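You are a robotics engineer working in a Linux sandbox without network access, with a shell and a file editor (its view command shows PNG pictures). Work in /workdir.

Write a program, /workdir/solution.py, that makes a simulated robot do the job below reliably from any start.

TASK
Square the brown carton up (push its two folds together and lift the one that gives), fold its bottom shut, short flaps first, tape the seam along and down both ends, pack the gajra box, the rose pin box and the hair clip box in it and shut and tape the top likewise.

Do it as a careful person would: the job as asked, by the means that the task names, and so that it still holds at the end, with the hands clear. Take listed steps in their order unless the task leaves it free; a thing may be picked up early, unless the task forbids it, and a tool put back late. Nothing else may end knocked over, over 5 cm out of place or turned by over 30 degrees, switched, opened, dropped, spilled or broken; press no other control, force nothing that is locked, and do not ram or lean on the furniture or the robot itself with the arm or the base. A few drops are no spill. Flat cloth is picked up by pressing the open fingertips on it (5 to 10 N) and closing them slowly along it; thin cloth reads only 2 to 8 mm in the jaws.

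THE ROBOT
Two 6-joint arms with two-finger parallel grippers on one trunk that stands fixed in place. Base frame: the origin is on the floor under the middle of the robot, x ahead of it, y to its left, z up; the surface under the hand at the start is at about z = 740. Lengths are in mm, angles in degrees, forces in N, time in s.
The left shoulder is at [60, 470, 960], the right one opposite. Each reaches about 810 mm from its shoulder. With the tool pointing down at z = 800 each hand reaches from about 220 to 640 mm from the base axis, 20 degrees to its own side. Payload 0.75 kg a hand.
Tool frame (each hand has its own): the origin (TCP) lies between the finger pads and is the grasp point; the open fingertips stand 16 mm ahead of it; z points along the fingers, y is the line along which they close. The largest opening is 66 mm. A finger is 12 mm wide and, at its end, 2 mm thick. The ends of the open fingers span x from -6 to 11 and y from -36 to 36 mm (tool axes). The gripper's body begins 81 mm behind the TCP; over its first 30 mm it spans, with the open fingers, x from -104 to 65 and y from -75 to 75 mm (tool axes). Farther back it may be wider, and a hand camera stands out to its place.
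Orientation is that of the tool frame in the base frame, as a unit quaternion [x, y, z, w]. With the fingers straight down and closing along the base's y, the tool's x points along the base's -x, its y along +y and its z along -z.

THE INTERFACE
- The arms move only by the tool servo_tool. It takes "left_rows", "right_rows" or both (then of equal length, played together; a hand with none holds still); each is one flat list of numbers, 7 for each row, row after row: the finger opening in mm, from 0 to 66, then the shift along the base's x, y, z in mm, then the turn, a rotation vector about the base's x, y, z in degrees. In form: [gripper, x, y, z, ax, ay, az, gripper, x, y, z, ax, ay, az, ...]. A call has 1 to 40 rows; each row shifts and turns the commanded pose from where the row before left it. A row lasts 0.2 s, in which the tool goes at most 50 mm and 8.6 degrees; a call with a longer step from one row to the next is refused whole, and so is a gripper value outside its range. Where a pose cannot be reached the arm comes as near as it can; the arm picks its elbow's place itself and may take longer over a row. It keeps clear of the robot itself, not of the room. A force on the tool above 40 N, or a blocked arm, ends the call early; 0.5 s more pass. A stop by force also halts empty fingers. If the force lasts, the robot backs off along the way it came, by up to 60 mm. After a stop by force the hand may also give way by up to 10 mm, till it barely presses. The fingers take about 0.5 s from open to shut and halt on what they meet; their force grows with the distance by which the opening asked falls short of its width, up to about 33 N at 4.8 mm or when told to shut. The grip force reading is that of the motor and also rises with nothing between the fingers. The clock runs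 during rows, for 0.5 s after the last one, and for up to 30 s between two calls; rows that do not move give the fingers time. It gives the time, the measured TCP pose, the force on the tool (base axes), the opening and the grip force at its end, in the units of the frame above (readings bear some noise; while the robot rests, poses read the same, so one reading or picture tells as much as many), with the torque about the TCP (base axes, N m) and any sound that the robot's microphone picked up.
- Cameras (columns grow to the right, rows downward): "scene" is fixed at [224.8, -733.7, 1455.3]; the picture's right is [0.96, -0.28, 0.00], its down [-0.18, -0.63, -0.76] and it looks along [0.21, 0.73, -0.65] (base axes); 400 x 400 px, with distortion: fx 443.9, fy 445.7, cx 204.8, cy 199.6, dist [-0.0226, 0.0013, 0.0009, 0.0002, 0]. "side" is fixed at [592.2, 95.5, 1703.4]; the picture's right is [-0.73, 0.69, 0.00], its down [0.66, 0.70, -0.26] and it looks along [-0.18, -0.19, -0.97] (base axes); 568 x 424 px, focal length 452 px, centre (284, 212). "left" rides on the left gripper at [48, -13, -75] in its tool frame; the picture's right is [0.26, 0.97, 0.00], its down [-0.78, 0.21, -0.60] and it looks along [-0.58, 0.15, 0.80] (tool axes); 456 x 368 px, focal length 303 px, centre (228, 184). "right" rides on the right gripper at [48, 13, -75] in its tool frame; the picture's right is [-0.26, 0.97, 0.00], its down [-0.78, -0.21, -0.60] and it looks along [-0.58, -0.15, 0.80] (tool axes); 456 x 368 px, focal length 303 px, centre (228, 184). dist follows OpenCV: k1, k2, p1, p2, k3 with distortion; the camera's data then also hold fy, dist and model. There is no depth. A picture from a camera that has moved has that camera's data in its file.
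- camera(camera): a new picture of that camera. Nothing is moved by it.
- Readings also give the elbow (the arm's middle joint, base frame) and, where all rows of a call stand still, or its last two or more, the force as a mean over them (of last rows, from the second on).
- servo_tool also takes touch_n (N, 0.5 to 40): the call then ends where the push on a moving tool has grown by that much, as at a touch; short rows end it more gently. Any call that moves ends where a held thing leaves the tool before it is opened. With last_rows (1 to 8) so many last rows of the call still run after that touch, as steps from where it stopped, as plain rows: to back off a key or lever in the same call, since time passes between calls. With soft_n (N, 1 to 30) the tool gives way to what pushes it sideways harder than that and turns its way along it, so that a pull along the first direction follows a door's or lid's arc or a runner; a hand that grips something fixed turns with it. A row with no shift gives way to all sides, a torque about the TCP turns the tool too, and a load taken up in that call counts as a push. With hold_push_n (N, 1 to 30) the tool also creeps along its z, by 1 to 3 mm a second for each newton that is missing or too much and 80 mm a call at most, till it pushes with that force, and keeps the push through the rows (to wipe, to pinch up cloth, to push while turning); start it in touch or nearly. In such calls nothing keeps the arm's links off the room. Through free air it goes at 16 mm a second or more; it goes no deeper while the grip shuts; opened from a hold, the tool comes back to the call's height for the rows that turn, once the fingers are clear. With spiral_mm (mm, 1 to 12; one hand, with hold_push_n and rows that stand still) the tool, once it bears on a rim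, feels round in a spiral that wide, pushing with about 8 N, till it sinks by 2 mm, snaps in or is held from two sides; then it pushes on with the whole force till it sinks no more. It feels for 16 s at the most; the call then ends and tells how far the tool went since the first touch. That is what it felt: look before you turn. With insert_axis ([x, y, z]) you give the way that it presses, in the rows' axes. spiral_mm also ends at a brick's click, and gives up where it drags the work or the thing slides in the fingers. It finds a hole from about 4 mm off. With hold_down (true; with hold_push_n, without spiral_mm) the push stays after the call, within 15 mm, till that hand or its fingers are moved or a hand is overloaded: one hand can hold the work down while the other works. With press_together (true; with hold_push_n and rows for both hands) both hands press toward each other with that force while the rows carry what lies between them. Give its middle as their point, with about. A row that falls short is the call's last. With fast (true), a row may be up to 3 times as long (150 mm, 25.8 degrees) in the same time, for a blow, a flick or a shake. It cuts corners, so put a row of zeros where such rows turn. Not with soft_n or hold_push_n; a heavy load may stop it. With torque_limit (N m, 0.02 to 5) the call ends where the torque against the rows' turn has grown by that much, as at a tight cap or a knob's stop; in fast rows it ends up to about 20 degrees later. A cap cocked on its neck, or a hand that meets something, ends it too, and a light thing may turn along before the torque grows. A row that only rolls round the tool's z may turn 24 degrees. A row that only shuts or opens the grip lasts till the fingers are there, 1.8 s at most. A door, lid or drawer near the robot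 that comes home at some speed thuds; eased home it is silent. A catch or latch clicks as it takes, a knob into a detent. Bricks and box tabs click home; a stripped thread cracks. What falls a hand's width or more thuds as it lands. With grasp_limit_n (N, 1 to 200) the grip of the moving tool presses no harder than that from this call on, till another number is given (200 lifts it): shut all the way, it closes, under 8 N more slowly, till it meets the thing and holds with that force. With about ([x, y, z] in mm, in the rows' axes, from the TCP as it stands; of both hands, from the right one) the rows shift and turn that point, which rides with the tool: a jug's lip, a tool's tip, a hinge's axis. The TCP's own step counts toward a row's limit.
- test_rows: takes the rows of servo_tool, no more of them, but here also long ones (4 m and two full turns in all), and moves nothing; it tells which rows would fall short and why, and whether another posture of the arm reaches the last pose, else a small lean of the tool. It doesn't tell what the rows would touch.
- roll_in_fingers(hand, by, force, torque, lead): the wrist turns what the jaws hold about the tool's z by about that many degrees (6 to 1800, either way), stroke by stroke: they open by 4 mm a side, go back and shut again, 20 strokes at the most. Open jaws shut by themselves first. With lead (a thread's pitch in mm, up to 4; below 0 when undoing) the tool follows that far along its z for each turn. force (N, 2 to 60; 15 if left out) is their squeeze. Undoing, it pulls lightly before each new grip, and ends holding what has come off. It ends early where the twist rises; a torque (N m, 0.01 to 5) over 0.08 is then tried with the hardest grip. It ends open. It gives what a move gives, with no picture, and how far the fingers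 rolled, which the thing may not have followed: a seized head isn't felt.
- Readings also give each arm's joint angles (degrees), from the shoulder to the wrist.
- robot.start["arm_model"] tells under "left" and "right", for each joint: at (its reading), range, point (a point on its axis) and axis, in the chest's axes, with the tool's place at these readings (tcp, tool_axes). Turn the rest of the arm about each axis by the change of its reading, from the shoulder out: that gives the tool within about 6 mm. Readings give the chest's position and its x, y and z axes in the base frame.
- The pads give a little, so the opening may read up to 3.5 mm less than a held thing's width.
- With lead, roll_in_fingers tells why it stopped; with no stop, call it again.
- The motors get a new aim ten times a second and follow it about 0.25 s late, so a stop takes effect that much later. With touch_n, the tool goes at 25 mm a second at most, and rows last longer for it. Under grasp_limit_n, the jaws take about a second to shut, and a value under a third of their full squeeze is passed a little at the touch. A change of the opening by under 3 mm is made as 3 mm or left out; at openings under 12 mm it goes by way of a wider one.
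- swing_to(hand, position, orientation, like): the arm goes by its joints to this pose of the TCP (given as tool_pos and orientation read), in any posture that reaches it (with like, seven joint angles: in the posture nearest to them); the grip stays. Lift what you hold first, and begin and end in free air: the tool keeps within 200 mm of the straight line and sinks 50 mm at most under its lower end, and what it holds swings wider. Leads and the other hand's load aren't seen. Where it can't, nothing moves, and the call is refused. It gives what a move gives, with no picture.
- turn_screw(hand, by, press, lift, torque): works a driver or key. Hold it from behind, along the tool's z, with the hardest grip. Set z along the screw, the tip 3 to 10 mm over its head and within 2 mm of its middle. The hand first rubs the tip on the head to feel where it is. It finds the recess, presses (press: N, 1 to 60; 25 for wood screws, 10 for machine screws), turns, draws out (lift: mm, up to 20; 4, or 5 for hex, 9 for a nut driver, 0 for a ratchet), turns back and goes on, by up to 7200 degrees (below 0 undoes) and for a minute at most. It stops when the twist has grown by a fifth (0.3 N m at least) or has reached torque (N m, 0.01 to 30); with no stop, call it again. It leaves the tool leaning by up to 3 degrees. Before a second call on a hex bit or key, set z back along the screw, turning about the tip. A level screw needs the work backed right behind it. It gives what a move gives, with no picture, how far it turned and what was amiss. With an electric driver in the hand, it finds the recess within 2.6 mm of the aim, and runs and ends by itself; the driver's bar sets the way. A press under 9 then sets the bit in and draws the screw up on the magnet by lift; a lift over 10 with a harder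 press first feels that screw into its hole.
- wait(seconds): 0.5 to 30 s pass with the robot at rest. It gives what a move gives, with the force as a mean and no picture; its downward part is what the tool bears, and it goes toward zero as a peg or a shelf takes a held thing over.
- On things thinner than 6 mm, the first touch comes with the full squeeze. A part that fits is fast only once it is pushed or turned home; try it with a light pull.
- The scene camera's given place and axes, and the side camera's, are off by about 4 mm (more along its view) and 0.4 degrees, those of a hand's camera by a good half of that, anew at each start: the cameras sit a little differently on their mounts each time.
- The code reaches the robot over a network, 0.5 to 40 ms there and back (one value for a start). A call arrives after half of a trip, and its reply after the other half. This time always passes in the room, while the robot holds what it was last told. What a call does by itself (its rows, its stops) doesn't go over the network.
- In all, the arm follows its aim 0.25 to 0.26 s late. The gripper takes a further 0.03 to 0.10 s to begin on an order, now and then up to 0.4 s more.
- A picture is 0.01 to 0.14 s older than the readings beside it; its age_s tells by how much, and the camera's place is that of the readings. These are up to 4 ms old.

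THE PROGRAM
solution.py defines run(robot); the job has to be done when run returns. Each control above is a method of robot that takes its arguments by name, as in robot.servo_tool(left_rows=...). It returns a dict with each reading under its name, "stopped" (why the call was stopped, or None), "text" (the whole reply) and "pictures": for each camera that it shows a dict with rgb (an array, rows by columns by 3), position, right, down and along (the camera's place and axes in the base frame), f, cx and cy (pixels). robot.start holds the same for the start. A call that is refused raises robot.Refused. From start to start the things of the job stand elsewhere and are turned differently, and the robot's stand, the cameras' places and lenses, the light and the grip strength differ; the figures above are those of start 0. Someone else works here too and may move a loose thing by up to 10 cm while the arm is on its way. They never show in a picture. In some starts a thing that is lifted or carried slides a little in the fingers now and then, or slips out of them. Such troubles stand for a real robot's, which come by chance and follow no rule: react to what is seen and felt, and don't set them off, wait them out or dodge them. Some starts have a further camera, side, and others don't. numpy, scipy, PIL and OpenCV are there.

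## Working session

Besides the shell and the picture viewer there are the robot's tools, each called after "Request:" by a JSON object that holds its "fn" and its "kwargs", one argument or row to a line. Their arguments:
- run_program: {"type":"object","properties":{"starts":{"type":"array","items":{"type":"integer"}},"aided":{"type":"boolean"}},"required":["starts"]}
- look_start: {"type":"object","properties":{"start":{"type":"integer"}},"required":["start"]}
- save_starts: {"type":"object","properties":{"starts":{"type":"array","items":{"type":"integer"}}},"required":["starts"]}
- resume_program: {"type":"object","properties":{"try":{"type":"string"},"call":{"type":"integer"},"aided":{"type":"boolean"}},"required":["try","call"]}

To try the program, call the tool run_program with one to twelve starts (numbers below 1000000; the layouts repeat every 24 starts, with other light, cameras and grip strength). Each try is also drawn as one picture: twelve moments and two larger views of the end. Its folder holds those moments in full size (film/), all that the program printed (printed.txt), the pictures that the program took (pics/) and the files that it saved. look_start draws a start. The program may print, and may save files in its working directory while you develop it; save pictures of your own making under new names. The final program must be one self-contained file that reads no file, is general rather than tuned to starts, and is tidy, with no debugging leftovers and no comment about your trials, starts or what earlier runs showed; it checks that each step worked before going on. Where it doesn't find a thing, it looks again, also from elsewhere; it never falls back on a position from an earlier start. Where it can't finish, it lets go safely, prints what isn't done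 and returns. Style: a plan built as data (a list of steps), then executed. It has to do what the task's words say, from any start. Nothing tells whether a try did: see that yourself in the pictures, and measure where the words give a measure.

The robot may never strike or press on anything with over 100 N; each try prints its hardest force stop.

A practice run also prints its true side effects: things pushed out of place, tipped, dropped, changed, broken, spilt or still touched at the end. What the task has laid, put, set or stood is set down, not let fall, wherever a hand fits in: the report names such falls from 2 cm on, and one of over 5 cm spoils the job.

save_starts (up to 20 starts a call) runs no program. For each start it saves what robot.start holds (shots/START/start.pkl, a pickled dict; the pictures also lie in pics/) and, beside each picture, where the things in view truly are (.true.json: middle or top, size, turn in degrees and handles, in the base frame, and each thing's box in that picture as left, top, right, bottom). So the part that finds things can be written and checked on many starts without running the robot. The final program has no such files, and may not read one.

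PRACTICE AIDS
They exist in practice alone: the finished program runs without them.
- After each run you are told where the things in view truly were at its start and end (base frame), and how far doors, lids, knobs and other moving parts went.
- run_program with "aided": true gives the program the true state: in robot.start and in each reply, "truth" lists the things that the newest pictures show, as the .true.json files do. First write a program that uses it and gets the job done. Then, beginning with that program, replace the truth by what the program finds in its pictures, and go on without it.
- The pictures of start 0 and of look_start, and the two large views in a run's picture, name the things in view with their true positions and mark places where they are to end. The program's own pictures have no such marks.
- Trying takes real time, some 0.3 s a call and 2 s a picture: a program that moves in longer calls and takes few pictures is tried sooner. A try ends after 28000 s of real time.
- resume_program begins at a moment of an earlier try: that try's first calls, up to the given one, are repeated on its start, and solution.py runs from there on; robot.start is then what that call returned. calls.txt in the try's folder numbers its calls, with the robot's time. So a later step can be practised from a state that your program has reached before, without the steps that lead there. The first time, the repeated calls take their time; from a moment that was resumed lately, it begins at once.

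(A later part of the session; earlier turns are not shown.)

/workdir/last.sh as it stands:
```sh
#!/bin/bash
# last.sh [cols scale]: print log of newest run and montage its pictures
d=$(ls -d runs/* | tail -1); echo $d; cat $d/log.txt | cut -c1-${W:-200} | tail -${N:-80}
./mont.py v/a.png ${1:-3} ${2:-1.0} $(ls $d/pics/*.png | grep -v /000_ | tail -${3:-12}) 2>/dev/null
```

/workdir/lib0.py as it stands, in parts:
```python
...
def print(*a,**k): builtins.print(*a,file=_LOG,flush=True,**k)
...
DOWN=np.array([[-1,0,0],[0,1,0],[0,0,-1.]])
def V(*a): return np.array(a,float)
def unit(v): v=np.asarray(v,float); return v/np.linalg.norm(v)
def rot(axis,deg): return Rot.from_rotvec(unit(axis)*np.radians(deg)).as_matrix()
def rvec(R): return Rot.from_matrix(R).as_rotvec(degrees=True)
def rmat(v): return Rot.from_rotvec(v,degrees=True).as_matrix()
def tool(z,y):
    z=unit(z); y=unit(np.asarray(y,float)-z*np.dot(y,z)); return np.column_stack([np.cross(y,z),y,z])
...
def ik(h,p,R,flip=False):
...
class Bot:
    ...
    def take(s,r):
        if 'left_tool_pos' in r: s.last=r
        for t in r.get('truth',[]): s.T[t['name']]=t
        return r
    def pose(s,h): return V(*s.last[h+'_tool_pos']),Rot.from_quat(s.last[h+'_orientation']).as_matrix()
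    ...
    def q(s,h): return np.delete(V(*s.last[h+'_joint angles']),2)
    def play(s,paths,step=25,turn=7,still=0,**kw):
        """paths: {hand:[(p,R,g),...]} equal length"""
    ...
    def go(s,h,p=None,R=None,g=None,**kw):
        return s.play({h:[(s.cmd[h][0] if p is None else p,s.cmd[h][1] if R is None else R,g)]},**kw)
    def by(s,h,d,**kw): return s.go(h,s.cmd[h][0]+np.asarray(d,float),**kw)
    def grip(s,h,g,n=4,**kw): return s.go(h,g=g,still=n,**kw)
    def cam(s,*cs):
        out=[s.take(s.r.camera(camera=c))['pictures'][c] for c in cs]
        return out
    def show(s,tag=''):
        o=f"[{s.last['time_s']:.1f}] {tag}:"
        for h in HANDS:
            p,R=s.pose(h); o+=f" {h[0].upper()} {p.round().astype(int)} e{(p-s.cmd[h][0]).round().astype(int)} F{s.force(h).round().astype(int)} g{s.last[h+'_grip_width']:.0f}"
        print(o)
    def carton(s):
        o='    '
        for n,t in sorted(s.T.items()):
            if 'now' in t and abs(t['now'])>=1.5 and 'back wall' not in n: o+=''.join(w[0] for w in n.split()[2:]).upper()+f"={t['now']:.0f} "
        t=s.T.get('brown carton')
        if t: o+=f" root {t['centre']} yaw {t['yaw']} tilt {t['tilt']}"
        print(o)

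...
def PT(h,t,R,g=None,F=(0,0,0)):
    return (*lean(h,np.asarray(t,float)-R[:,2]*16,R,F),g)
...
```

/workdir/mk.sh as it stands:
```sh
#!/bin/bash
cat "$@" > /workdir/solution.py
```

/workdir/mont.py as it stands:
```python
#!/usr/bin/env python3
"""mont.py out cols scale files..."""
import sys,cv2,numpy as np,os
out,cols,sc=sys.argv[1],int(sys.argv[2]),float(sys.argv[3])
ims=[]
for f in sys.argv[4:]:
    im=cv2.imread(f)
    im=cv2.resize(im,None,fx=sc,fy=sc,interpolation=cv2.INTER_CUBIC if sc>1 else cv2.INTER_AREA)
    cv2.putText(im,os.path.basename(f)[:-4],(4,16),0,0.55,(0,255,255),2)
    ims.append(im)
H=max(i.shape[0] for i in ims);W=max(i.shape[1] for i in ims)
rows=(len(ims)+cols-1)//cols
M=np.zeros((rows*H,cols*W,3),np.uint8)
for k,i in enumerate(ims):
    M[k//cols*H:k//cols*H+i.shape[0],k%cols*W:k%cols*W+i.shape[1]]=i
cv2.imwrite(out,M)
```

View /workdir/v/lay.png

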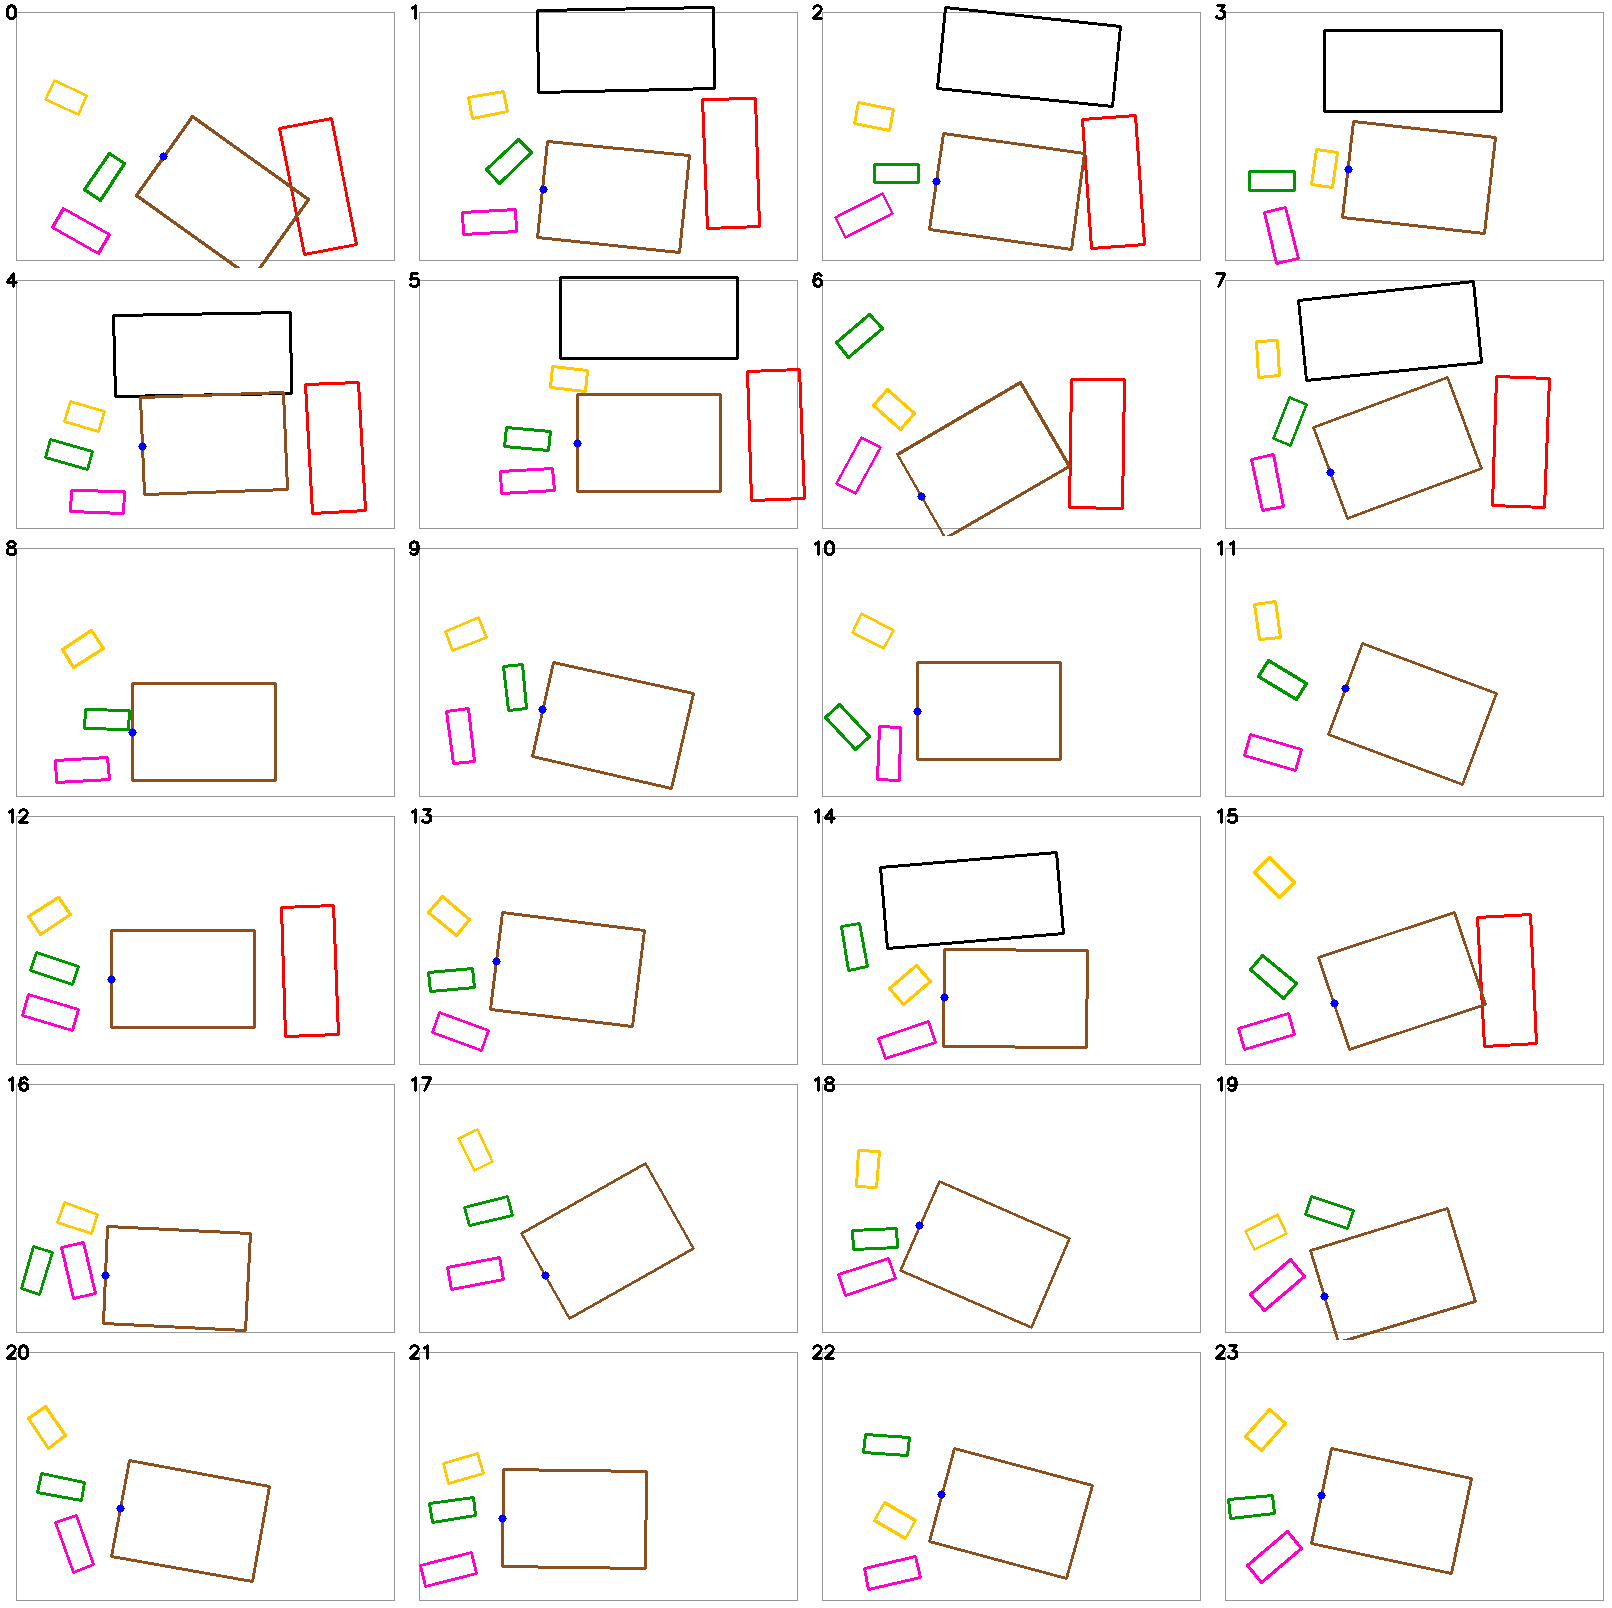

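```bash
cd /workdir; cat > e2.py <<'E'
def wall(b):
    for n,k in (('left',0),('right',0)):
        t=b.T.get(f'brown carton {n} wall')
        if t: return t['now']
def run(robot):
    b=Bot(robot); c,u,v=V(443,-136,740),Y,X
    def RLf(t): return rot(v,-t)@tool(-Z,u)
    RL=RLf(28); RR=rot(v,5)@tool(-Z,-v)
    b.cmd['left']=PT('left',c+u*173+Z*1,RL,0,-u*18)[:2]; b.cmd['right']=PT('right',c-u*177+Z*(8+18*.7),RR,40,u*18)[:2]; b.g={'left':0,'right':40}
    def corner(a,sh=0): return c+u*(-34-sh-140*np.cos(np.radians(a)))+Z*(3+140*np.sin(np.radians(a)))
    def arc(a,sh,tl,F,n=3):
        b.play({'left':[PT('left',c+u*(173-sh)+Z*0,RLf(tl),0,-u*F)],'right':[PT('right',corner(a,sh)-u*12-Z*20,RR,40,u*F)]},step=5,still=n); b.show(f'arc {a}'); b.carton()
    for a in [(20,0,28,14),(30,15,28,7),(45,40,30,4),(60,70,35,4),(75,85,42,4),(85,85,45,4),(95,85,47,4),(105,85,47,4)]: arc(*a)
    b.cam('side')
    for a in [(85,85,45,2),(75,85,45,1),(65,85,45,0),(50,85,45,0),(40,85,45,0)]: arc(*a)
    b.take(robot.wait(seconds=5)); b.carton()
    b.cam('scene','side')
E
./mk.sh lib0.py e2.py; head -9 runs/016_start12/calls.txt
```

```text
1 4.4 s servo_tool
2 6.9 s servo_tool
3 10.1 s servo_tool
4 12.4 s servo_tool
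5 15.3 s servo_tool
6 17.4 s servo_tool
7 19.5 s servo_tool
8 22.4 s servo_tool
9 24.6 s servo_tool
```

Request:
{"fn": "resume_program", "kwargs": {
  "try": "016_start12",
  "call": 7,
  "aided": true
}}

```text
start 12: the program ran to its end; ended at 56 s after 17 calls; force stops 0; side effects: none; picture: runs/017_start12/film.png
truly, at the start (base frame, mm): brown carton middle [443.0, -66.0, 742.0], turned -90.0 degrees; gajra box middle [363.0, 180.0, 758.0], turned 73.0 degrees; brown carton inside top [403.0, -66.0, 813.0], turned -90.0 degrees; rose pin box middle [469.0, 170.0, 755.0], turned 72.0 degrees; hair clip box middle [594.0, 182.0, 757.0], turned -57.0 degrees; brown carton back bottom flap middle [362.0, -206.0, 751.0], turned to 0.0 degrees (shut 90.0, open 0.0); brown carton front bottom flap middle [362.0, -66.0, 742.0], turned to 0.0 degrees (shut 90.0, open 0.0); brown carton left bottom flap middle [366.0, -36.0, 748.0], turned to 0.0 degrees (shut 90.0, open 0.0); brown carton back wall middle [443.0, -206.0, 751.0], turned to 178.0 degrees (shut 90.0, open 0.0); brown carton left wall middle [443.0, -36.0, 748.0], turned to 2.0 degrees (shut 90.0, open 0.0); brown carton back top flap middle [524.0, -206.0, 751.0], turned to 0.0 degrees (shut 90.0, open 0.0); brown carton front top flap middle [524.0, -66.0, 742.0], turned to 0.0 degrees (shut 90.0, open 0.0); brown carton left top flap middle [520.0, -36.0, 748.0], turned to 0.0 degrees (shut 90.0, open 0.0); red tape gun middle [462.0, -437.0, 769.0], turned 2.0 degrees
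truly, at the end (base frame, mm): brown carton middle [454.0, -148.0, 742.0], turned -87.0 degrees; gajra box middle [363.0, 180.0, 758.0], turned 73.0 degrees; brown carton inside top [414.0, -150.0, 813.0], turned -87.0 degrees; rose pin box middle [469.0, 170.0, 755.0], turned 72.0 degrees; hair clip box middle [594.0, 182.0, 757.0], turned -57.0 degrees; brown carton left wall middle [451.0, -92.0, 798.0], turned to 49.8 degrees (shut 90.0, open 0.0); brown carton right wall middle [462.0, -295.0, 796.0], turned to 49.8 degrees (shut 90.0, open 0.0); red tape gun middle [462.0, -437.0, 769.0], turned 2.0 degrees; brown carton right bottom flap middle [384.0, -299.0, 796.0], turned to -0.0 degrees (shut 90.0, open 0.0); brown carton left bottom flap middle [374.0, -96.0, 798.0], turned to 0.0 degrees (shut 90.0, open 0.0); brown carton left top flap middle [528.0, -88.0, 798.0], turned to 0.0 degrees (shut 90.0, open 0.0); brown carton right top flap middle [539.0, -291.0, 796.0], turned to -0.0 degrees (shut 90.0, open 0.0); brown carton front bottom flap middle [373.0, -153.0, 742.0], turned to 0.1 degrees (shut 90.0, open 0.0); brown carton back wall middle [459.0, -239.0, 852.0], turned to 130.2 degrees (shut 90.0, open 0.0); brown carton front top flap middle [535.0, -144.0, 742.0], turned to 0.0 degrees (shut 90.0, open 0.0); brown carton back bottom flap middle [377.0, -243.0, 852.0], turned to 0.0 degrees (shut 90.0, open 0.0)
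truly, parts that move: brown carton back bottom flap turns from 90 (shut) to 0 (open) degrees: 0 at the start, 0 to 0 on the way, 0 at the end; brown carton front bottom flap turns from 90 (shut) to 0 (open) degrees: 0 at the start, 0 to 0.1 on the way, 0.1 at the end; brown carton left bottom flap turns from 90 (shut) to 0 (open) degrees: 0 at the start, 0 to 0 on the way, 0 at the end; brown carton back wall turns from 90 (shut) to 0 (open) degrees: 178 at the start, 76.7 to 178 on the way, 130.2 at the end; brown carton left wall turns from 90 (shut) to 0 (open) degrees: 2 at the start, 2 to 103.3 on the way, 49.8 at the end; brown carton back top flap turns from 90 (shut) to 0 (open) degrees: 0 at the start, 0 to 0 on the way, 0 at the end; brown carton front top flap turns from 90 (shut) to 0 (open) degrees: 0 at the start, 0 to 0 on the way, 0 at the end; brown carton left top flap turns from 90 (shut) to 0 (open) degrees: 0 at the start, 0 to 0 on the way, 0 at the end
```

```bash
cd /workdir; ./last.sh 3 1.0 3
```

```text
runs/017_start12
[21.4] arc 20: L [432  41 760] e[25 40 -7] F[-2 19  3] g0 R [ 438 -312  779] e[  7 -41 -12] F[  2 -18   0] g40
    LW=10  root [442.0, -68.0, 742.0] yaw -89.0 tilt 0
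[23.9] arc 30: L [438  33 759] e[13 25 -1] F[-4 13  4] g0 R [ 436 -316  801] e[ -1 -19 -10] F[ 0 -9 -1] g40
    LW=19  root [446.0, -77.0, 742.0] yaw -91.0 tilt 0
[26.5] arc 45: L [444  14 757] e[12 22 -1] F[-4 13  5] g0 R [ 438 -321  831] e[ -2 -12  -8] F[ 0 -6  0] g40
    LW=33  root [450.0, -97.0, 742.0] yaw -91.0 tilt 0
[28.8] arc 60: L [453  -7 756] e[21 29  0] F[-5 17  7] g0 R [ 440 -324  855] e[  1 -14  -6] F[ 0 -7  3] g40
    LW=46  root [457.0, -120.0, 742.0] yaw -92.0 tilt 0
[30.9] arc 75: L [454 -24 756] e[23 25  1] F[-2 16  6] g0 R [ 449 -312  876] e[ 10 -21   0] F[-1 -9  8] g40
    LW=60  root [460.0, -137.0, 742.0] yaw -91.0 tilt 0
[33.0] arc 85: L [438 -39 756] e[7 9 1] F[1 4 1] g0 R [ 442 -272  882] e[ 4 -5  3] F[-1 -3  4] g40
    LW=87  root [450.0, -152.0, 743.0] yaw -88.0 tilt 1
[35.1] arc 95: L [434 -44 758] e[3 4 3] F[ 1  3 -1] g0 R [ 440 -253  880] e[  3 -10   0] F[-4 -6  2] g40
    LW=97  root [448.0, -156.0, 744.0] yaw -87.0 tilt 1
[37.2] arc 105: L [446 -34 756] e[15 14  2] F[1 9 0] g0 R [ 446 -240  878] e[  9 -21   2] F[ -4 -10   6] g40
    LW=103  root [457.0, -157.0, 744.0] yaw -88.0 tilt 2
[40.8] arc 85: L [445 -34 756] e[8 9 3] F[0 3 5] g0 R [ 442 -272  872] e[ 1  2 -7] F[ 3  1 -1] g40
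    LW=86  root [455.0, -147.0, 742.0] yaw -88.0 tilt 0
[43.1] arc 75: L [445 -34 756] e[5 6 4] F[0 2 2] g0 R [ 442 -298  869] e[ 0  3 -6] F[3 1 0] g40
    LW=75  root [455.0, -147.0, 742.0] yaw -88.0 tilt 0
[45.4] arc 65: L [442 -36 756] e[0 0 5] F[1 0 1] g0 R [ 443 -325  861] e[ 0  2 -5] F[ 3  1 -1] g40
    LW=63  root [454.0, -148.0, 742.0] yaw -87.0 tilt 0
[48.1] arc 50: L [442 -36 756] e[0 0 5] F[0 0 1] g0 R [ 443 -355  846] e[0 3 0] F[2 1 0] g40
    LW=50  root [454.0, -148.0, 742.0] yaw -87.0 tilt 0
[50.2] arc 40: L [442 -36 756] e[0 0 5] F[0 1 2] g0 R [ 444 -372  832] e[1 3 3] F[0 0 1] g40
    LW=50  root [454.0, -148.0, 742.0] yaw -87.0 tilt 0
    LW=50  root [454.0, -148.0, 742.0] yaw -87.0 tilt 0
```

View /workdir/v/a.png

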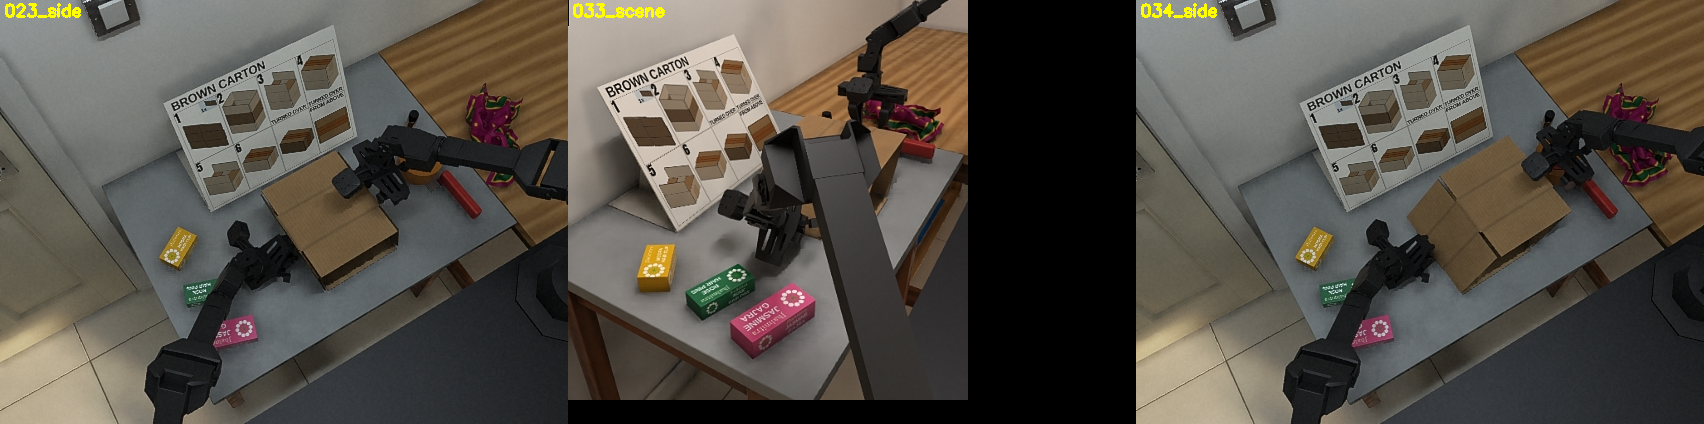

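```bash
cd /workdir
cat > e2.py <<'E'
def run(robot):
    b=Bot(robot); c,u,v=V(443,-136,740),Y,X
    def RLf(t): return rot(v,-t)@tool(-Z,u)
    RL=RLf(47); RR=rot(v,5)@tool(-Z,-v)
    def corner(a,sh=0): return c+u*(-34-sh-140*np.cos(np.radians(a)))+Z*(3+140*np.sin(np.radians(a)))
    b.cmd['left']=PT('left',c+u*(173-85),RL,0,-u*4)[:2]; b.cmd['right']=PT('right',corner(105,85)-u*12-Z*20,RR,40,u*4)[:2]; b.g={'left':0,'right':40}
    def arc(a,sh,tl,F,n=3):
        b.play({'left':[PT('left',c+u*(173-sh)+Z*0,RLf(tl),0,-u*F)],'right':[PT('right',corner(a,sh)-u*12-Z*20,RR,40,u*F)]},step=5,still=n); b.show(f'arc {a}'); b.carton()
    b.carton()
    for i in range(2): b.take(robot.wait(seconds=30)); b.carton()
    def back():
      for a in [(85,85,45,2),(75,85,45,1),(65,85,45,0),(55,85,45,0),(45,85,45,0),(40,85,45,0)]: arc(*a)
      b.take(robot.wait(seconds=20)); b.carton()
    back()
    for a in [(60,85,45,4),(85,85,45,4),(105,85,47,4),(120,85,47,4)]: arc(*a)
    b.cam('side')
    arc(100,85,47,4)
    back()
E
./mk.sh lib0.py e2.py; head -20 runs/017_start12/calls.txt
```

```text
1 4.4 s servo_tool
2 6.9 s servo_tool
3 10.1 s servo_tool
4 12.4 s servo_tool
5 15.3 s servo_tool
6 17.4 s servo_tool
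7 19.5 s servo_tool
8 21.4 s servo_tool
9 23.9 s servo_tool
10 26.5 s servo_tool
11 28.8 s servo_tool
12 30.9 s servo_tool
13 33.0 s servo_tool
14 35.1 s servo_tool
15 37.2 s servo_tool
16 37.2 s camera
17 40.8 s servo_tool
18 43.1 s servo_tool
19 45.4 s servo_tool
20 48.1 s servo_tool
```

Request:
{"fn": "resume_program", "kwargs": {
  "try": "017_start12",
  "call": 15,
  "aided": true
}}

```text
start 12: the program ran to its end; ended at 183 s after 22 calls; force stops 0; side effects: none; picture: runs/018_start12/film.png
truly, at the start (base frame, mm): brown carton middle [443.0, -66.0, 742.0], turned -90.0 degrees; gajra box middle [363.0, 180.0, 758.0], turned 73.0 degrees; brown carton inside top [403.0, -66.0, 813.0], turned -90.0 degrees; rose pin box middle [469.0, 170.0, 755.0], turned 72.0 degrees; hair clip box middle [594.0, 182.0, 757.0], turned -57.0 degrees; brown carton back bottom flap middle [362.0, -206.0, 751.0], turned to 0.0 degrees (shut 90.0, open 0.0); brown carton front bottom flap middle [362.0, -66.0, 742.0], turned to 0.0 degrees (shut 90.0, open 0.0); brown carton left bottom flap middle [366.0, -36.0, 748.0], turned to 0.0 degrees (shut 90.0, open 0.0); brown carton back wall middle [443.0, -206.0, 751.0], turned to 178.0 degrees (shut 90.0, open 0.0); brown carton left wall middle [443.0, -36.0, 748.0], turned to 2.0 degrees (shut 90.0, open 0.0); brown carton back top flap middle [524.0, -206.0, 751.0], turned to 0.0 degrees (shut 90.0, open 0.0); brown carton front top flap middle [524.0, -66.0, 742.0], turned to 0.0 degrees (shut 90.0, open 0.0); brown carton left top flap middle [520.0, -36.0, 748.0], turned to 0.0 degrees (shut 90.0, open 0.0); red tape gun middle [462.0, -437.0, 769.0], turned 2.0 degrees
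truly, at the end (base frame, mm): brown carton middle [463.0, -146.0, 742.0], turned -86.0 degrees; gajra box middle [363.0, 180.0, 758.0], turned 73.0 degrees; rose pin box middle [469.0, 170.0, 755.0], turned 72.0 degrees; hair clip box middle [594.0, 182.0, 757.0], turned -57.0 degrees; brown carton left wall middle [458.0, -79.0, 806.0], turned to 61.0 degrees (shut 90.0, open 0.0); brown carton left bottom flap middle [381.0, -84.0, 806.0], turned to 0.0 degrees (shut 90.0, open 0.0); brown carton right wall middle [472.0, -282.0, 804.0], turned to 61.0 degrees (shut 90.0, open 0.0); red tape gun middle [462.0, -437.0, 769.0], turned 2.0 degrees; brown carton right bottom flap middle [394.0, -286.0, 804.0], turned to 1.4 degrees (shut 90.0, open 0.0); brown carton left top flap middle [535.0, -74.0, 806.0], turned to 0.0 degrees (shut 90.0, open 0.0); brown carton front bottom flap middle [382.0, -152.0, 742.0], turned to 0.2 degrees (shut 90.0, open 0.0); brown carton right top flap middle [549.0, -276.0, 804.0], turned to -0.0 degrees (shut 90.0, open 0.0); brown carton back wall middle [467.0, -214.0, 868.0], turned to 119.0 degrees (shut 90.0, open 0.0); brown carton back bottom flap middle [386.0, -219.0, 868.0], turned to 0.0 degrees (shut 90.0, open 0.0); brown carton back top flap middle [548.0, -209.0, 868.0], turned to 0.0 degrees (shut 90.0, open 0.0); silk kerchief middle [463.0, -641.0, 765.0], its own corners [[355.0, -660.0, 804.0], [375.0, -545.0, 740.0], [603.0, -679.0, 741.0], [513.0, -765.0, 776.0]], 27% lying open
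truly, parts that move: brown carton back bottom flap turns from 90 (shut) to 0 (open) degrees: 0 at the start, 0 to 0 on the way, 0 at the end; brown carton front bottom flap turns from 90 (shut) to 0 (open) degrees: 0 at the start, 0 to 0.3 on the way, 0.2 at the end; brown carton left bottom flap turns from 90 (shut) to 0 (open) degrees: 0 at the start, 0 to 0 on the way, 0 at the end; brown carton back wall turns from 90 (shut) to 0 (open) degrees: 178 at the start, 69.3 to 178 on the way, 119 at the end; brown carton left wall turns from 90 (shut) to 0 (open) degrees: 2 at the start, 2 to 110.7 on the way, 61 at the end; brown carton back top flap turns from 90 (shut) to 0 (open) degrees: 0 at the start, 0 to 0 on the way, 0 at the end; brown carton front top flap turns from 90 (shut) to 0 (open) degrees: 0 at the start, 0 to 1.4 on the way, 1.3 at the end; brown carton left top flap turns from 90 (shut) to 0 (open) degrees: 0 at the start, 0 to 0 on the way, 0 at the end
```

```bash
cd /workdir; ./last.sh 3 1.0 3
```

```text
runs/018_start12
    LW=103 RW=103  root [457.0, -157.0, 744.0] yaw -88.0 tilt 2
    LW=104 RW=104  root [457.0, -158.0, 745.0] yaw -88.0 tilt 2
    LW=105 RW=105  root [457.0, -160.0, 745.0] yaw -88.0 tilt 2
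[101.8] arc 85: L [444 -34 756] e[7 8 3] F[0 3 5] g0 R [ 442 -271  873] e[ 1  3 -6] F[ 3  1 -1] g40
    LW=87 RW=87  root [455.0, -148.0, 742.0] yaw -88.0 tilt 0
[104.1] arc 75: L [443 -35 756] e[3 5 4] F[0 4 4] g0 R [ 442 -298  869] e[ 0  3 -6] F[ 3  1 -1] g40
    LW=75 RW=75  root [455.0, -147.0, 742.0] yaw -87.0 tilt 0
[106.4] arc 65: L [442 -36 756] e[-1  1  5] F[-1  1  2] g0 R [ 442 -324  861] e[-1  3 -5] F[3 1 0] g40
    LW=63 RW=63  root [454.0, -148.0, 742.0] yaw -87.0 tilt 0
[108.5] arc 55: L [442 -36 756] e[-1  1  5] F[-1  1  2] g0 R [ 443 -345  852] e[ 0  4 -2] F[ 2  1 -1] g40
    LW=57 RW=57  root [454.0, -148.0, 742.0] yaw -87.0 tilt 0
[110.6] arc 45: L [442 -36 756] e[-1  1  5] F[-1  1  2] g0 R [ 443 -363  841] e[0 4 3] F[1 1 1] g40
    LW=57 RW=57  root [454.0, -148.0, 742.0] yaw -87.0 tilt 0
[112.3] arc 40: L [442 -36 756] e[-1  1  5] F[-1  1  2] g0 R [ 444 -372  834] e[2 4 5] F[0 0 1] g40
    LW=57 RW=57  root [454.0, -148.0, 742.0] yaw -87.0 tilt 0
    LW=57 RW=57  root [454.0, -148.0, 742.0] yaw -87.0 tilt 0
[136.6] arc 60: L [432 -46 757] e[0 3 2] F[1 0 0] g0 R [ 436 -328  854] e[-4 -3 -7] F[ 0 -1 -1] g40
    LW=68 RW=68  root [450.0, -157.0, 742.0] yaw -84.0 tilt 0
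[140.3] arc 85: L [432 -46 757] e[0 3 2] F[1 0 0] g0 R [ 437 -269  879] e[-1 -2 -1] F[-3 -2  0] g40
    LW=91 RW=91  root [452.0, -157.0, 748.0] yaw -83.0 tilt 3
[143.4] arc 105: L [450 -32 756] e[19 16  2] F[2 8 0] g0 R [ 444 -240  872] e[  7 -22  -4] F[ -5 -11   0] g40
    LW=105 RBF=5 RW=105  root [466.0, -162.0, 748.0] yaw -86.0 tilt 2
[146.1] arc 120: L [463 -21 756] e[32 27  1] F[ 1 16  3] g0 R [ 452 -228  862] e[ 17 -43   0] F[ -8 -20   8] g40
    LW=111 RBF=7 RW=111  root [479.0, -156.0, 746.0] yaw -87.0 tilt 2
[149.2] arc 100: L [448 -33 756] e[17 15  1] F[1 8 3] g0 R [ 443 -242  869] e[  6 -11  -9] F[ 3 -3  0] g40
    LW=105 RBF=5 RW=105  root [466.0, -162.0, 747.0] yaw -85.0 tilt 1
[152.2] arc 85: L [446 -34 756] e[9 9 3] F[0 4 6] g0 R [ 440 -272  873] e[ 0  2 -6] F[ 3  2 -1] g40
    LW=86 RBF=2 RW=86  root [462.0, -147.0, 742.0] yaw -87.0 tilt 1
[154.5] arc 75: L [446 -34 756] e[6 6 4] F[-1  3  4] g0 R [ 443 -299  870] e[ 1  2 -5] F[ 3  1 -1] g40
    LW=74 RBF=2 RW=74  root [463.0, -146.0, 742.0] yaw -86.0 tilt 0
[156.8] arc 65: L [446 -34 756] e[3 2 4] F[2 1 3] g0 R [ 442 -323  860] e[-1  4 -6] F[ 3  1 -1] g40
    LW=63 RW=63  root [463.0, -146.0, 742.0] yaw -86.0 tilt 0
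[158.9] arc 55: L [446 -34 756] e[3 2 4] F[2 0 3] g0 R [ 443 -344  851] e[ 0  5 -2] F[3 1 0] g40
    LW=61 RW=61  root [463.0, -146.0, 742.0] yaw -86.0 tilt 0
[161.0] arc 45: L [446 -34 756] e[3 2 4] F[2 1 3] g0 R [ 446 -363  842] e[3 4 4] F[1 0 1] g40
    LW=61 RW=61  root [463.0, -146.0, 742.0] yaw -86.0 tilt 0
[162.8] arc 40: L [446 -34 756] e[3 2 4] F[2 1 2] g0 R [ 445 -372  834] e[2 4 5] F[0 1 1] g40
    LW=61 RW=61  root [463.0, -146.0, 742.0] yaw -86.0 tilt 0
    LW=61 RW=61  root [463.0, -146.0, 742.0] yaw -86.0 tilt 0
```

```bash
cd /workdir
cat > e2.py <<'E'
def frontframe(b):
    t=b.T['brown carton front bottom flap']; u=V(*t['axis']); u=u*np.sign(u[1]); u[2]=0; u=unit(u); v=np.cross(u,Z)
    c=V(*t['pivot'])+v*45.5; c[2]=740
    return c,u,v
def run(robot):
    b=Bot(robot); b.cam('side'); c,u,v=frontframe(b); print(c,u,v,b.T['brown carton front bottom flap'])
    RR=rot(v,5)@tool(-Z,-v); RL=rot(u,-47)@tool(-Z,u)
    L=c+u*35-v*106+Z*4
    b.by('left',u*10+Z*80)
    print(ik('left',*PT('left',L,RL)[:2]))
    b.play({'left':[PT('left',L+u*130-v*60+Z*100,RL,66),PT('left',L-v*30+Z*50,RL,66),PT('left',L+Z*15,RL,66)]},still=2); b.show('at')
    b.play({'left':[PT('left',L,RL,66,-Z*10)]},step=5,still=2); b.show('pin')
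    def wp(a,r=120): return c+u*(-100-r*np.cos(np.radians(a))-9*np.sin(np.radians(a)))+Z*(3+r*np.sin(np.radians(a))-4*np.cos(np.radians(a)))
    def arc(*A,n=2):
        for a in A:
            b.play({'right':[PT('right',wp(a)-u*max(0,(111-a)*.35),RR,30)]},step=8,still=n); b.show(f'arc {a}'); b.carton()
    arc(60,80,100,115,125,135); b.cam('side')
    arc(120,100,85,70)
    arc(100,125,145); b.cam('side')
    arc(125,105,90,75)
    b.cam('side','scene')
E
./mk.sh lib0.py e2.py; tail -2 runs/018_start12/calls.txt
```

```text
36 162.8 s servo_tool
37 183.2 s wait
```

Request:
{"fn": "resume_program", "kwargs": {
  "try": "018_start12",
  "call": 36,
  "aided": true
}}

```text
start 12: the program crashed; ended at 164 s after 2 calls; force stops 0; side effects: none; picture: runs/019_start12/film.png
truly, at the start (base frame, mm): brown carton middle [443.0, -66.0, 742.0], turned -90.0 degrees; gajra box middle [363.0, 180.0, 758.0], turned 73.0 degrees; brown carton inside top [403.0, -66.0, 813.0], turned -90.0 degrees; rose pin box middle [469.0, 170.0, 755.0], turned 72.0 degrees; hair clip box middle [594.0, 182.0, 757.0], turned -57.0 degrees; brown carton back bottom flap middle [362.0, -206.0, 751.0], turned to 0.0 degrees (shut 90.0, open 0.0); brown carton front bottom flap middle [362.0, -66.0, 742.0], turned to 0.0 degrees (shut 90.0, open 0.0); brown carton left bottom flap middle [366.0, -36.0, 748.0], turned to 0.0 degrees (shut 90.0, open 0.0); brown carton back wall middle [443.0, -206.0, 751.0], turned to 178.0 degrees (shut 90.0, open 0.0); brown carton left wall middle [443.0, -36.0, 748.0], turned to 2.0 degrees (shut 90.0, open 0.0); brown carton back top flap middle [524.0, -206.0, 751.0], turned to 0.0 degrees (shut 90.0, open 0.0);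 brown carton front top flap middle [524.0, -66.0, 742.0], turned to 0.0 degrees (shut 90.0, open 0.0); brown carton left top flap middle [520.0, -36.0, 748.0], turned to 0.0 degrees (shut 90.0, open 0.0); red tape gun middle [462.0, -437.0, 769.0], turned 2.0 degrees
truly, at the end (base frame, mm): brown carton middle [463.0, -146.0, 742.0], turned -86.0 degrees; gajra box middle [363.0, 180.0, 758.0], turned 73.0 degrees; rose pin box middle [469.0, 170.0, 755.0], turned 72.0 degrees; hair clip box middle [594.0, 182.0, 757.0], turned -57.0 degrees; brown carton left wall middle [458.0, -79.0, 806.0], turned to 61.0 degrees (shut 90.0, open 0.0); brown carton left bottom flap middle [381.0, -84.0, 806.0], turned to 0.0 degrees (shut 90.0, open 0.0); brown carton right wall middle [472.0, -282.0, 804.0], turned to 61.0 degrees (shut 90.0, open 0.0); red tape gun middle [462.0, -437.0, 769.0], turned 2.0 degrees; brown carton right bottom flap middle [394.0, -286.0, 804.0], turned to 1.4 degrees (shut 90.0, open 0.0); brown carton left top flap middle [535.0, -74.0, 806.0], turned to 0.0 degrees (shut 90.0, open 0.0); brown carton right top flap middle [549.0, -276.0, 804.0], turned to -0.0 degrees (shut 90.0, open 0.0); brown carton front bottom flap middle [382.0, -152.0, 742.0], turned to 0.2 degrees (shut 90.0, open 0.0); brown carton back wall middle [467.0, -214.0, 868.0], turned to 119.0 degrees (shut 90.0, open 0.0); brown carton back bottom flap middle [386.0, -219.0, 868.0], turned to 0.0 degrees (shut 90.0, open 0.0); brown carton back top flap middle [548.0, -209.0, 868.0], turned to 0.0 degrees (shut 90.0, open 0.0); silk kerchief middle [463.0, -641.0, 765.0], its own corners [[355.0, -660.0, 804.0], [375.0, -545.0, 740.0], [603.0, -679.0, 741.0], [513.0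, -765.0, 776.0]], 27% lying open
truly, parts that move: brown carton back bottom flap turns from 90 (shut) to 0 (open) degrees: 0 at the start, 0 to 0 on the way, 0 at the end; brown carton front bottom flap turns from 90 (shut) to 0 (open) degrees: 0 at the start, 0 to 0.3 on the way, 0.2 at the end; brown carton left bottom flap turns from 90 (shut) to 0 (open) degrees: 0 at the start, 0 to 0 on the way, 0 at the end; brown carton back wall turns from 90 (shut) to 0 (open) degrees: 178 at the start, 69.3 to 178 on the way, 119 at the end; brown carton left wall turns from 90 (shut) to 0 (open) degrees: 2 at the start, 2 to 110.7 on the way, 61 at the end; brown carton back top flap turns from 90 (shut) to 0 (open) degrees: 0 at the start, 0 to 0 on the way, 0 at the end; brown carton front top flap turns from 90 (shut) to 0 (open) degrees: 0 at the start, 0 to 0 on the way, 0 at the end; brown carton left top flap turns from 90 (shut) to 0 (open) degrees: 0 at the start, 0 to 0 on the way, 0 at the end
Traceback (most recent call last):
  File "solution.py", line 138, in run
    print(ik('left',*PT('left',L,RL)[:2]))
                     ~~^^^^^^^^^^^^^
  File "solution.py", line 121, in PT
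    return (*lean(h,np.asarray(t,float)-R[:,2]*16,R,F),g)
             ~~~~^^^^^^^^^^^^^^^^^^^^^^^^^^^^^^^^^^^^^
  File "solution.py", line 118, in lean
    q=ik(h,p,R); dq=np.degrees(jac(h,q)[:3].T@np.asarray(F,float)/KQ)
                               ~~~^^^^^
  File "solution.py", line 111, in jac
    p,R,_,_=fk(h,q); J=np.zeros((6,6))
            ~~^^^^^
  File "solution.py", line 20, in fk
    R=rot(Z,s*q[0])@rot(Y,q[1]); e=SH[h]+R@V(60,0,300)
              ~^^^
TypeError: 'NoneType' object is not subscriptable
```

```bash
cd /workdir; ./last.sh 3 1.0 3
```

```text
runs/019_start12
[ 462.4 -145.8  740. ] [-0.1  1.   0. ] [ 1.   0.1 -0. ] {'name': 'brown carton front bottom flap', 'centre': [382.0, -152.0, 742.0], 'handles': [[352.0, -121.0, 742.0]], 'moves': 'turns', 'axis': [-0
```

View /workdir/v/a.png

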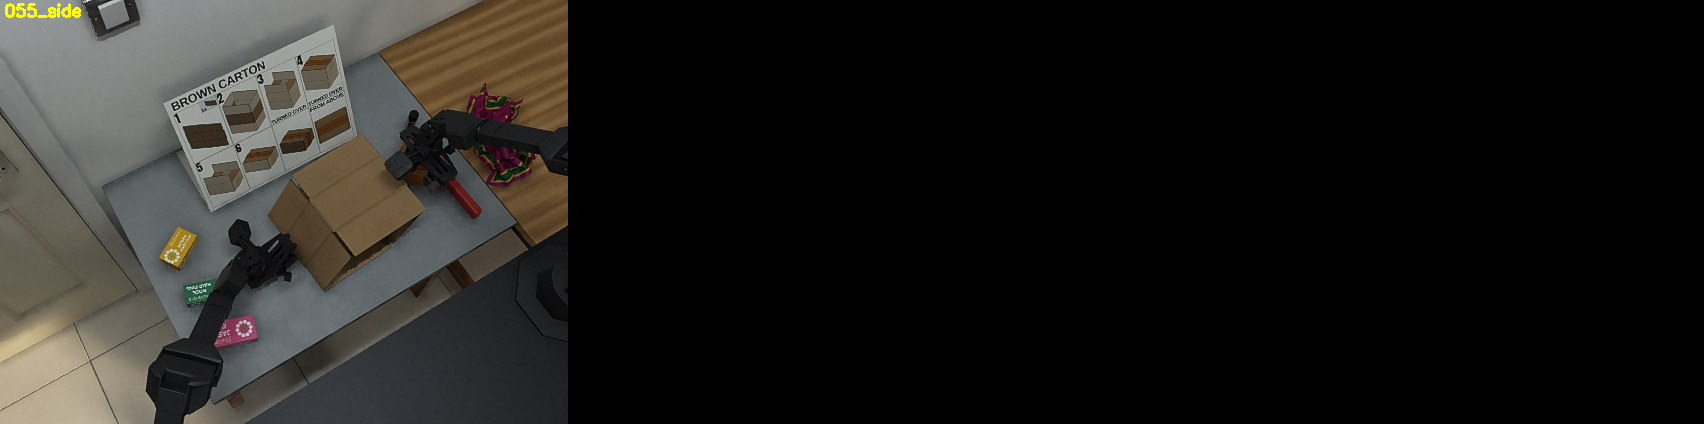

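```bash
cd /workdir; cat >> lib0.py <<'E'
def frontframe(b):
    t=b.T['brown carton front bottom flap']; u=V(*t['axis']); u=u*np.sign(u[1]); u[2]=0; u=unit(u); v=np.cross(u,Z)
    c=V(*t['pivot'])+v*45.5; c[2]=740
    return c,u,v
def az(a): return V(np.cos(np.radians(a)),np.sin(np.radians(a)),0)
def slerp(A,B,t): return rmat(rvec(B@A.T)*t)@A
E
cat > e8.py <<'E'
def run(robot):
    b=Bot(robot); b.cam('side'); c,u,v=frontframe(b)
    t=b.T['brown carton back bottom flap']; m=V(*t['centre']); edge=m-v*35
    R=tool(v,Z)
    if ik('right',edge,R)[5]**2>ik('right',edge,tool(v,-Z))[5]**2: R=tool(v,-Z)
    print(ik('right',edge-v*40,R),ik('right',edge+v*60,R))
    b.by('left',u*20+Z*150); b.go('left',V(350,200,950),DOWN)
    b.by('right',-u*10+Z*60,g=50)
    b.play({'right':[PT('right',edge-v*50-u*100+Z*60,slerp(b.cmd['right'][1],R,.5)),PT('right',edge-v*30,R)]},still=3); b.show('front'); print(b.q('right'))
    e=b.cmd['right'][0]-b.pose('right')[0]; b.by('right',e*[0,0,1]); b.cam('right')
    b.by('right',v*108,step=10,still=2); b.show('in'); b.carton()
    b.grip('right',0); b.show('pinch'); b.carton()
    P=edge+v*78; R1=rot(Z,-35)@rot(Y,90)@rot(Z,-np.degrees(np.arctan2(v[1],v[0])))@R; P1=V(410,-70,893)
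    Pm=V(400,-170,960)
    b.play({'right':[PT('right',P+Z*30,R)]},step=10,still=2); b.show('lift'); b.cam('side'); b.carton()
    b.play({'right':[PT('right',Pm,slerp(R,R1,.4)),PT('right',Pm+V(0,40,0),slerp(R,R1,.7)),PT('right',P1+Z*40,R1)]},step=12,turn=4,still=3); b.show('hang'); b.cam('side','scene'); b.carton()
    b.play({'right':[PT('right',P1-Z*2,R1)]},step=5,still=3); b.show('down'); b.carton()
    b.grip('right',40); b.carton(); b.by('right',Z*100-Y*5,step=12); b.go('right',V(330,-300,1000)); b.cam('side','scene'); b.carton()
E
./mk.sh lib0.py e8.py
```

```text
(no output)
```

Request:
{"fn": "resume_program", "kwargs": {
  "try": "018_start12",
  "call": 36,
  "aided": true
}}

```text
start 12: the program ran to its end; ended at 195 s after 20 calls; force stops 0; side effects: none; picture: runs/020_start12/film.png
truly, at the start (base frame, mm): brown carton middle [443.0, -66.0, 742.0], turned -90.0 degrees; gajra box middle [363.0, 180.0, 758.0], turned 73.0 degrees; brown carton inside top [403.0, -66.0, 813.0], turned -90.0 degrees; rose pin box middle [469.0, 170.0, 755.0], turned 72.0 degrees; hair clip box middle [594.0, 182.0, 757.0], turned -57.0 degrees; brown carton back bottom flap middle [362.0, -206.0, 751.0], turned to 0.0 degrees (shut 90.0, open 0.0); brown carton front bottom flap middle [362.0, -66.0, 742.0], turned to 0.0 degrees (shut 90.0, open 0.0); brown carton left bottom flap middle [366.0, -36.0, 748.0], turned to 0.0 degrees (shut 90.0, open 0.0); brown carton back wall middle [443.0, -206.0, 751.0], turned to 178.0 degrees (shut 90.0, open 0.0); brown carton left wall middle [443.0, -36.0, 748.0], turned to 2.0 degrees (shut 90.0, open 0.0); brown carton back top flap middle [524.0, -206.0, 751.0], turned to 0.0 degrees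 (shut 90.0, open 0.0); brown carton front top flap middle [524.0, -66.0, 742.0], turned to 0.0 degrees (shut 90.0, open 0.0); brown carton left top flap middle [520.0, -36.0, 748.0], turned to 0.0 degrees (shut 90.0, open 0.0); red tape gun middle [462.0, -437.0, 769.0], turned 2.0 degrees
truly, at the end (base frame, mm): brown carton middle [322.0, 32.0, 856.0], turned -125.0 degrees; gajra box middle [363.0, 180.0, 758.0], turned 73.0 degrees; brown carton inside top [381.0, -9.0, 896.0], turned -125.0 degrees; rose pin box middle [469.0, 170.0, 755.0], turned 72.0 degrees; hair clip box middle [594.0, 182.0, 757.0], turned -57.0 degrees; brown carton left bottom flap middle [423.0, 57.0, 934.0], turned to 0.0 degrees (shut 90.0, open 0.0); brown carton front bottom flap middle [322.0, 31.0, 938.0], turned to 0.2 degrees (shut 90.0, open 0.0); brown carton left wall middle [423.0, 57.0, 856.0], turned to 70.6 degrees (shut 90.0, open 0.0); brown carton right bottom flap middle [307.0, -109.0, 934.0], turned to 1.4 degrees (shut 90.0, open 0.0); brown carton left top flap middle [423.0, 57.0, 779.0], turned to 0.0 degrees (shut 90.0, open 0.0); brown carton back bottom flap middle [407.0, -83.0, 938.0], turned to 1.4 degrees (shut 90.0, open 0.0); brown carton front top flap middle [323.0, 31.0, 775.0], turned to 1.9 degrees (shut 90.0, open 0.0); brown carton right wall middle [306.0, -110.0, 856.0], turned to 70.6 degrees (shut 90.0, open 0.0); brown carton back wall middle [408.0, -84.0, 856.0], turned to 109.4 degrees (shut 90.0, open 0.0); brown carton right top flap middle [306.0, -109.0, 779.0], turned to -0.0 degrees (shut 90.0, open 0.0); red tape gun middle [462.0, -437.0, 769.0], turned 2.0 degrees
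truly, parts that move: brown carton back bottom flap turns from 90 (shut) to 0 (open) degrees: 0 at the start, 0 to 1.8 on the way, 1.4 at the end; brown carton front bottom flap turns from 90 (shut) to 0 (open) degrees: 0 at the start, 0 to 0.2 on the way, 0.2 at the end; brown carton left bottom flap turns from 90 (shut) to 0 (open) degrees: 0 at the start, 0 to 0 on the way, 0 at the end; brown carton back wall turns from 90 (shut) to 0 (open) degrees: 178 at the start, 109.3 to 178 on the way, 109.4 at the end; brown carton left wall turns from 90 (shut) to 0 (open) degrees: 2 at the start, 2 to 70.7 on the way, 70.6 at the end; brown carton back top flap turns from 90 (shut) to 0 (open) degrees: 0 at the start, 0 to 0 on the way, 0 at the end; brown carton front top flap turns from 90 (shut) to 0 (open) degrees: 0 at the start, 0 to 2.2 on the way, 1.9 at the end; brown carton left top flap turns from 90 (shut) to 0 (open) degrees: 0 at the start, 0 to 0 on the way, 0 at the end
```

```bash
cd /workdir; ./last.sh 3 1.0 6
```

```text
runs/020_start12
[  77.4   35.9  141.6 -106.6   89.3   87.6] [  57.6   37.1  132.5 -126.    83.9   81.6]
   extra {'right hand out of reach, approached as far as the arm can': "row 14 (row 14: the arm would meet the robot's body; short by 3.0 mm and 1.0 degrees)"}
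   STOPPED None
[171.6] front: L [347 195 949] e[-3 -5 -1] F[ 3 -1  0] g0 R [ 306 -232  868] e[0 0 0] F[-1  0  2] g50
[  78.3   34.4  143.7 -105.7   88.    87.3]
[175.4] in: L [347 195 949] e[-3 -5 -1] F[ 2 -2  0] g0 R [ 411 -224  868] e[-2  1  0] F[-1 -1  2] g50
    LW=61 RW=61  root [463.0, -146.0, 742.0] yaw -86.0 tilt 0
[177.2] pinch: L [347 195 949] e[-3 -5 -1] F[ 3 -2  0] g0 R [ 411 -224  867] e[-2  1 -1] F[-1 -1  1] g3
    LW=64 RW=61  root [463.0, -155.0, 743.0] yaw -87.0 tilt 1
[178.9] lift: L [347 195 949] e[-3 -5 -1] F[ 2 -2  0] g0 R [ 411 -219  888] e[ -2  -2 -11] F[ 0 -1 -3] g3
    LW=64 RW=61  root [467.0, -152.0, 765.0] yaw -88.0 tilt 1
[185.2] hang: L [347 195 949] e[-3 -5 -1] F[ 3 -2  0] g0 R [408 -68 942] e[-2  1 -7] F[-4 -4 -2] g3
    LW=65 RW=65  root [328.0, 31.0, 870.0] yaw -125.0 tilt 86
[188.1] down: L [347 195 949] e[-3 -5 -1] F[ 3 -2  0] g0 R [413 -69 913] e[3 1 6] F[ 2  2 13] g3
    BBF=2 FTF=2 LW=71 RW=71  root [322.0, 32.0, 856.0] yaw -125.0 tilt 90
    FTF=2 LW=71 RW=71  root [322.0, 32.0, 856.0] yaw -125.0 tilt 90
    FTF=2 LW=71 RW=71  root [322.0, 32.0, 856.0] yaw -125.0 tilt 90
```

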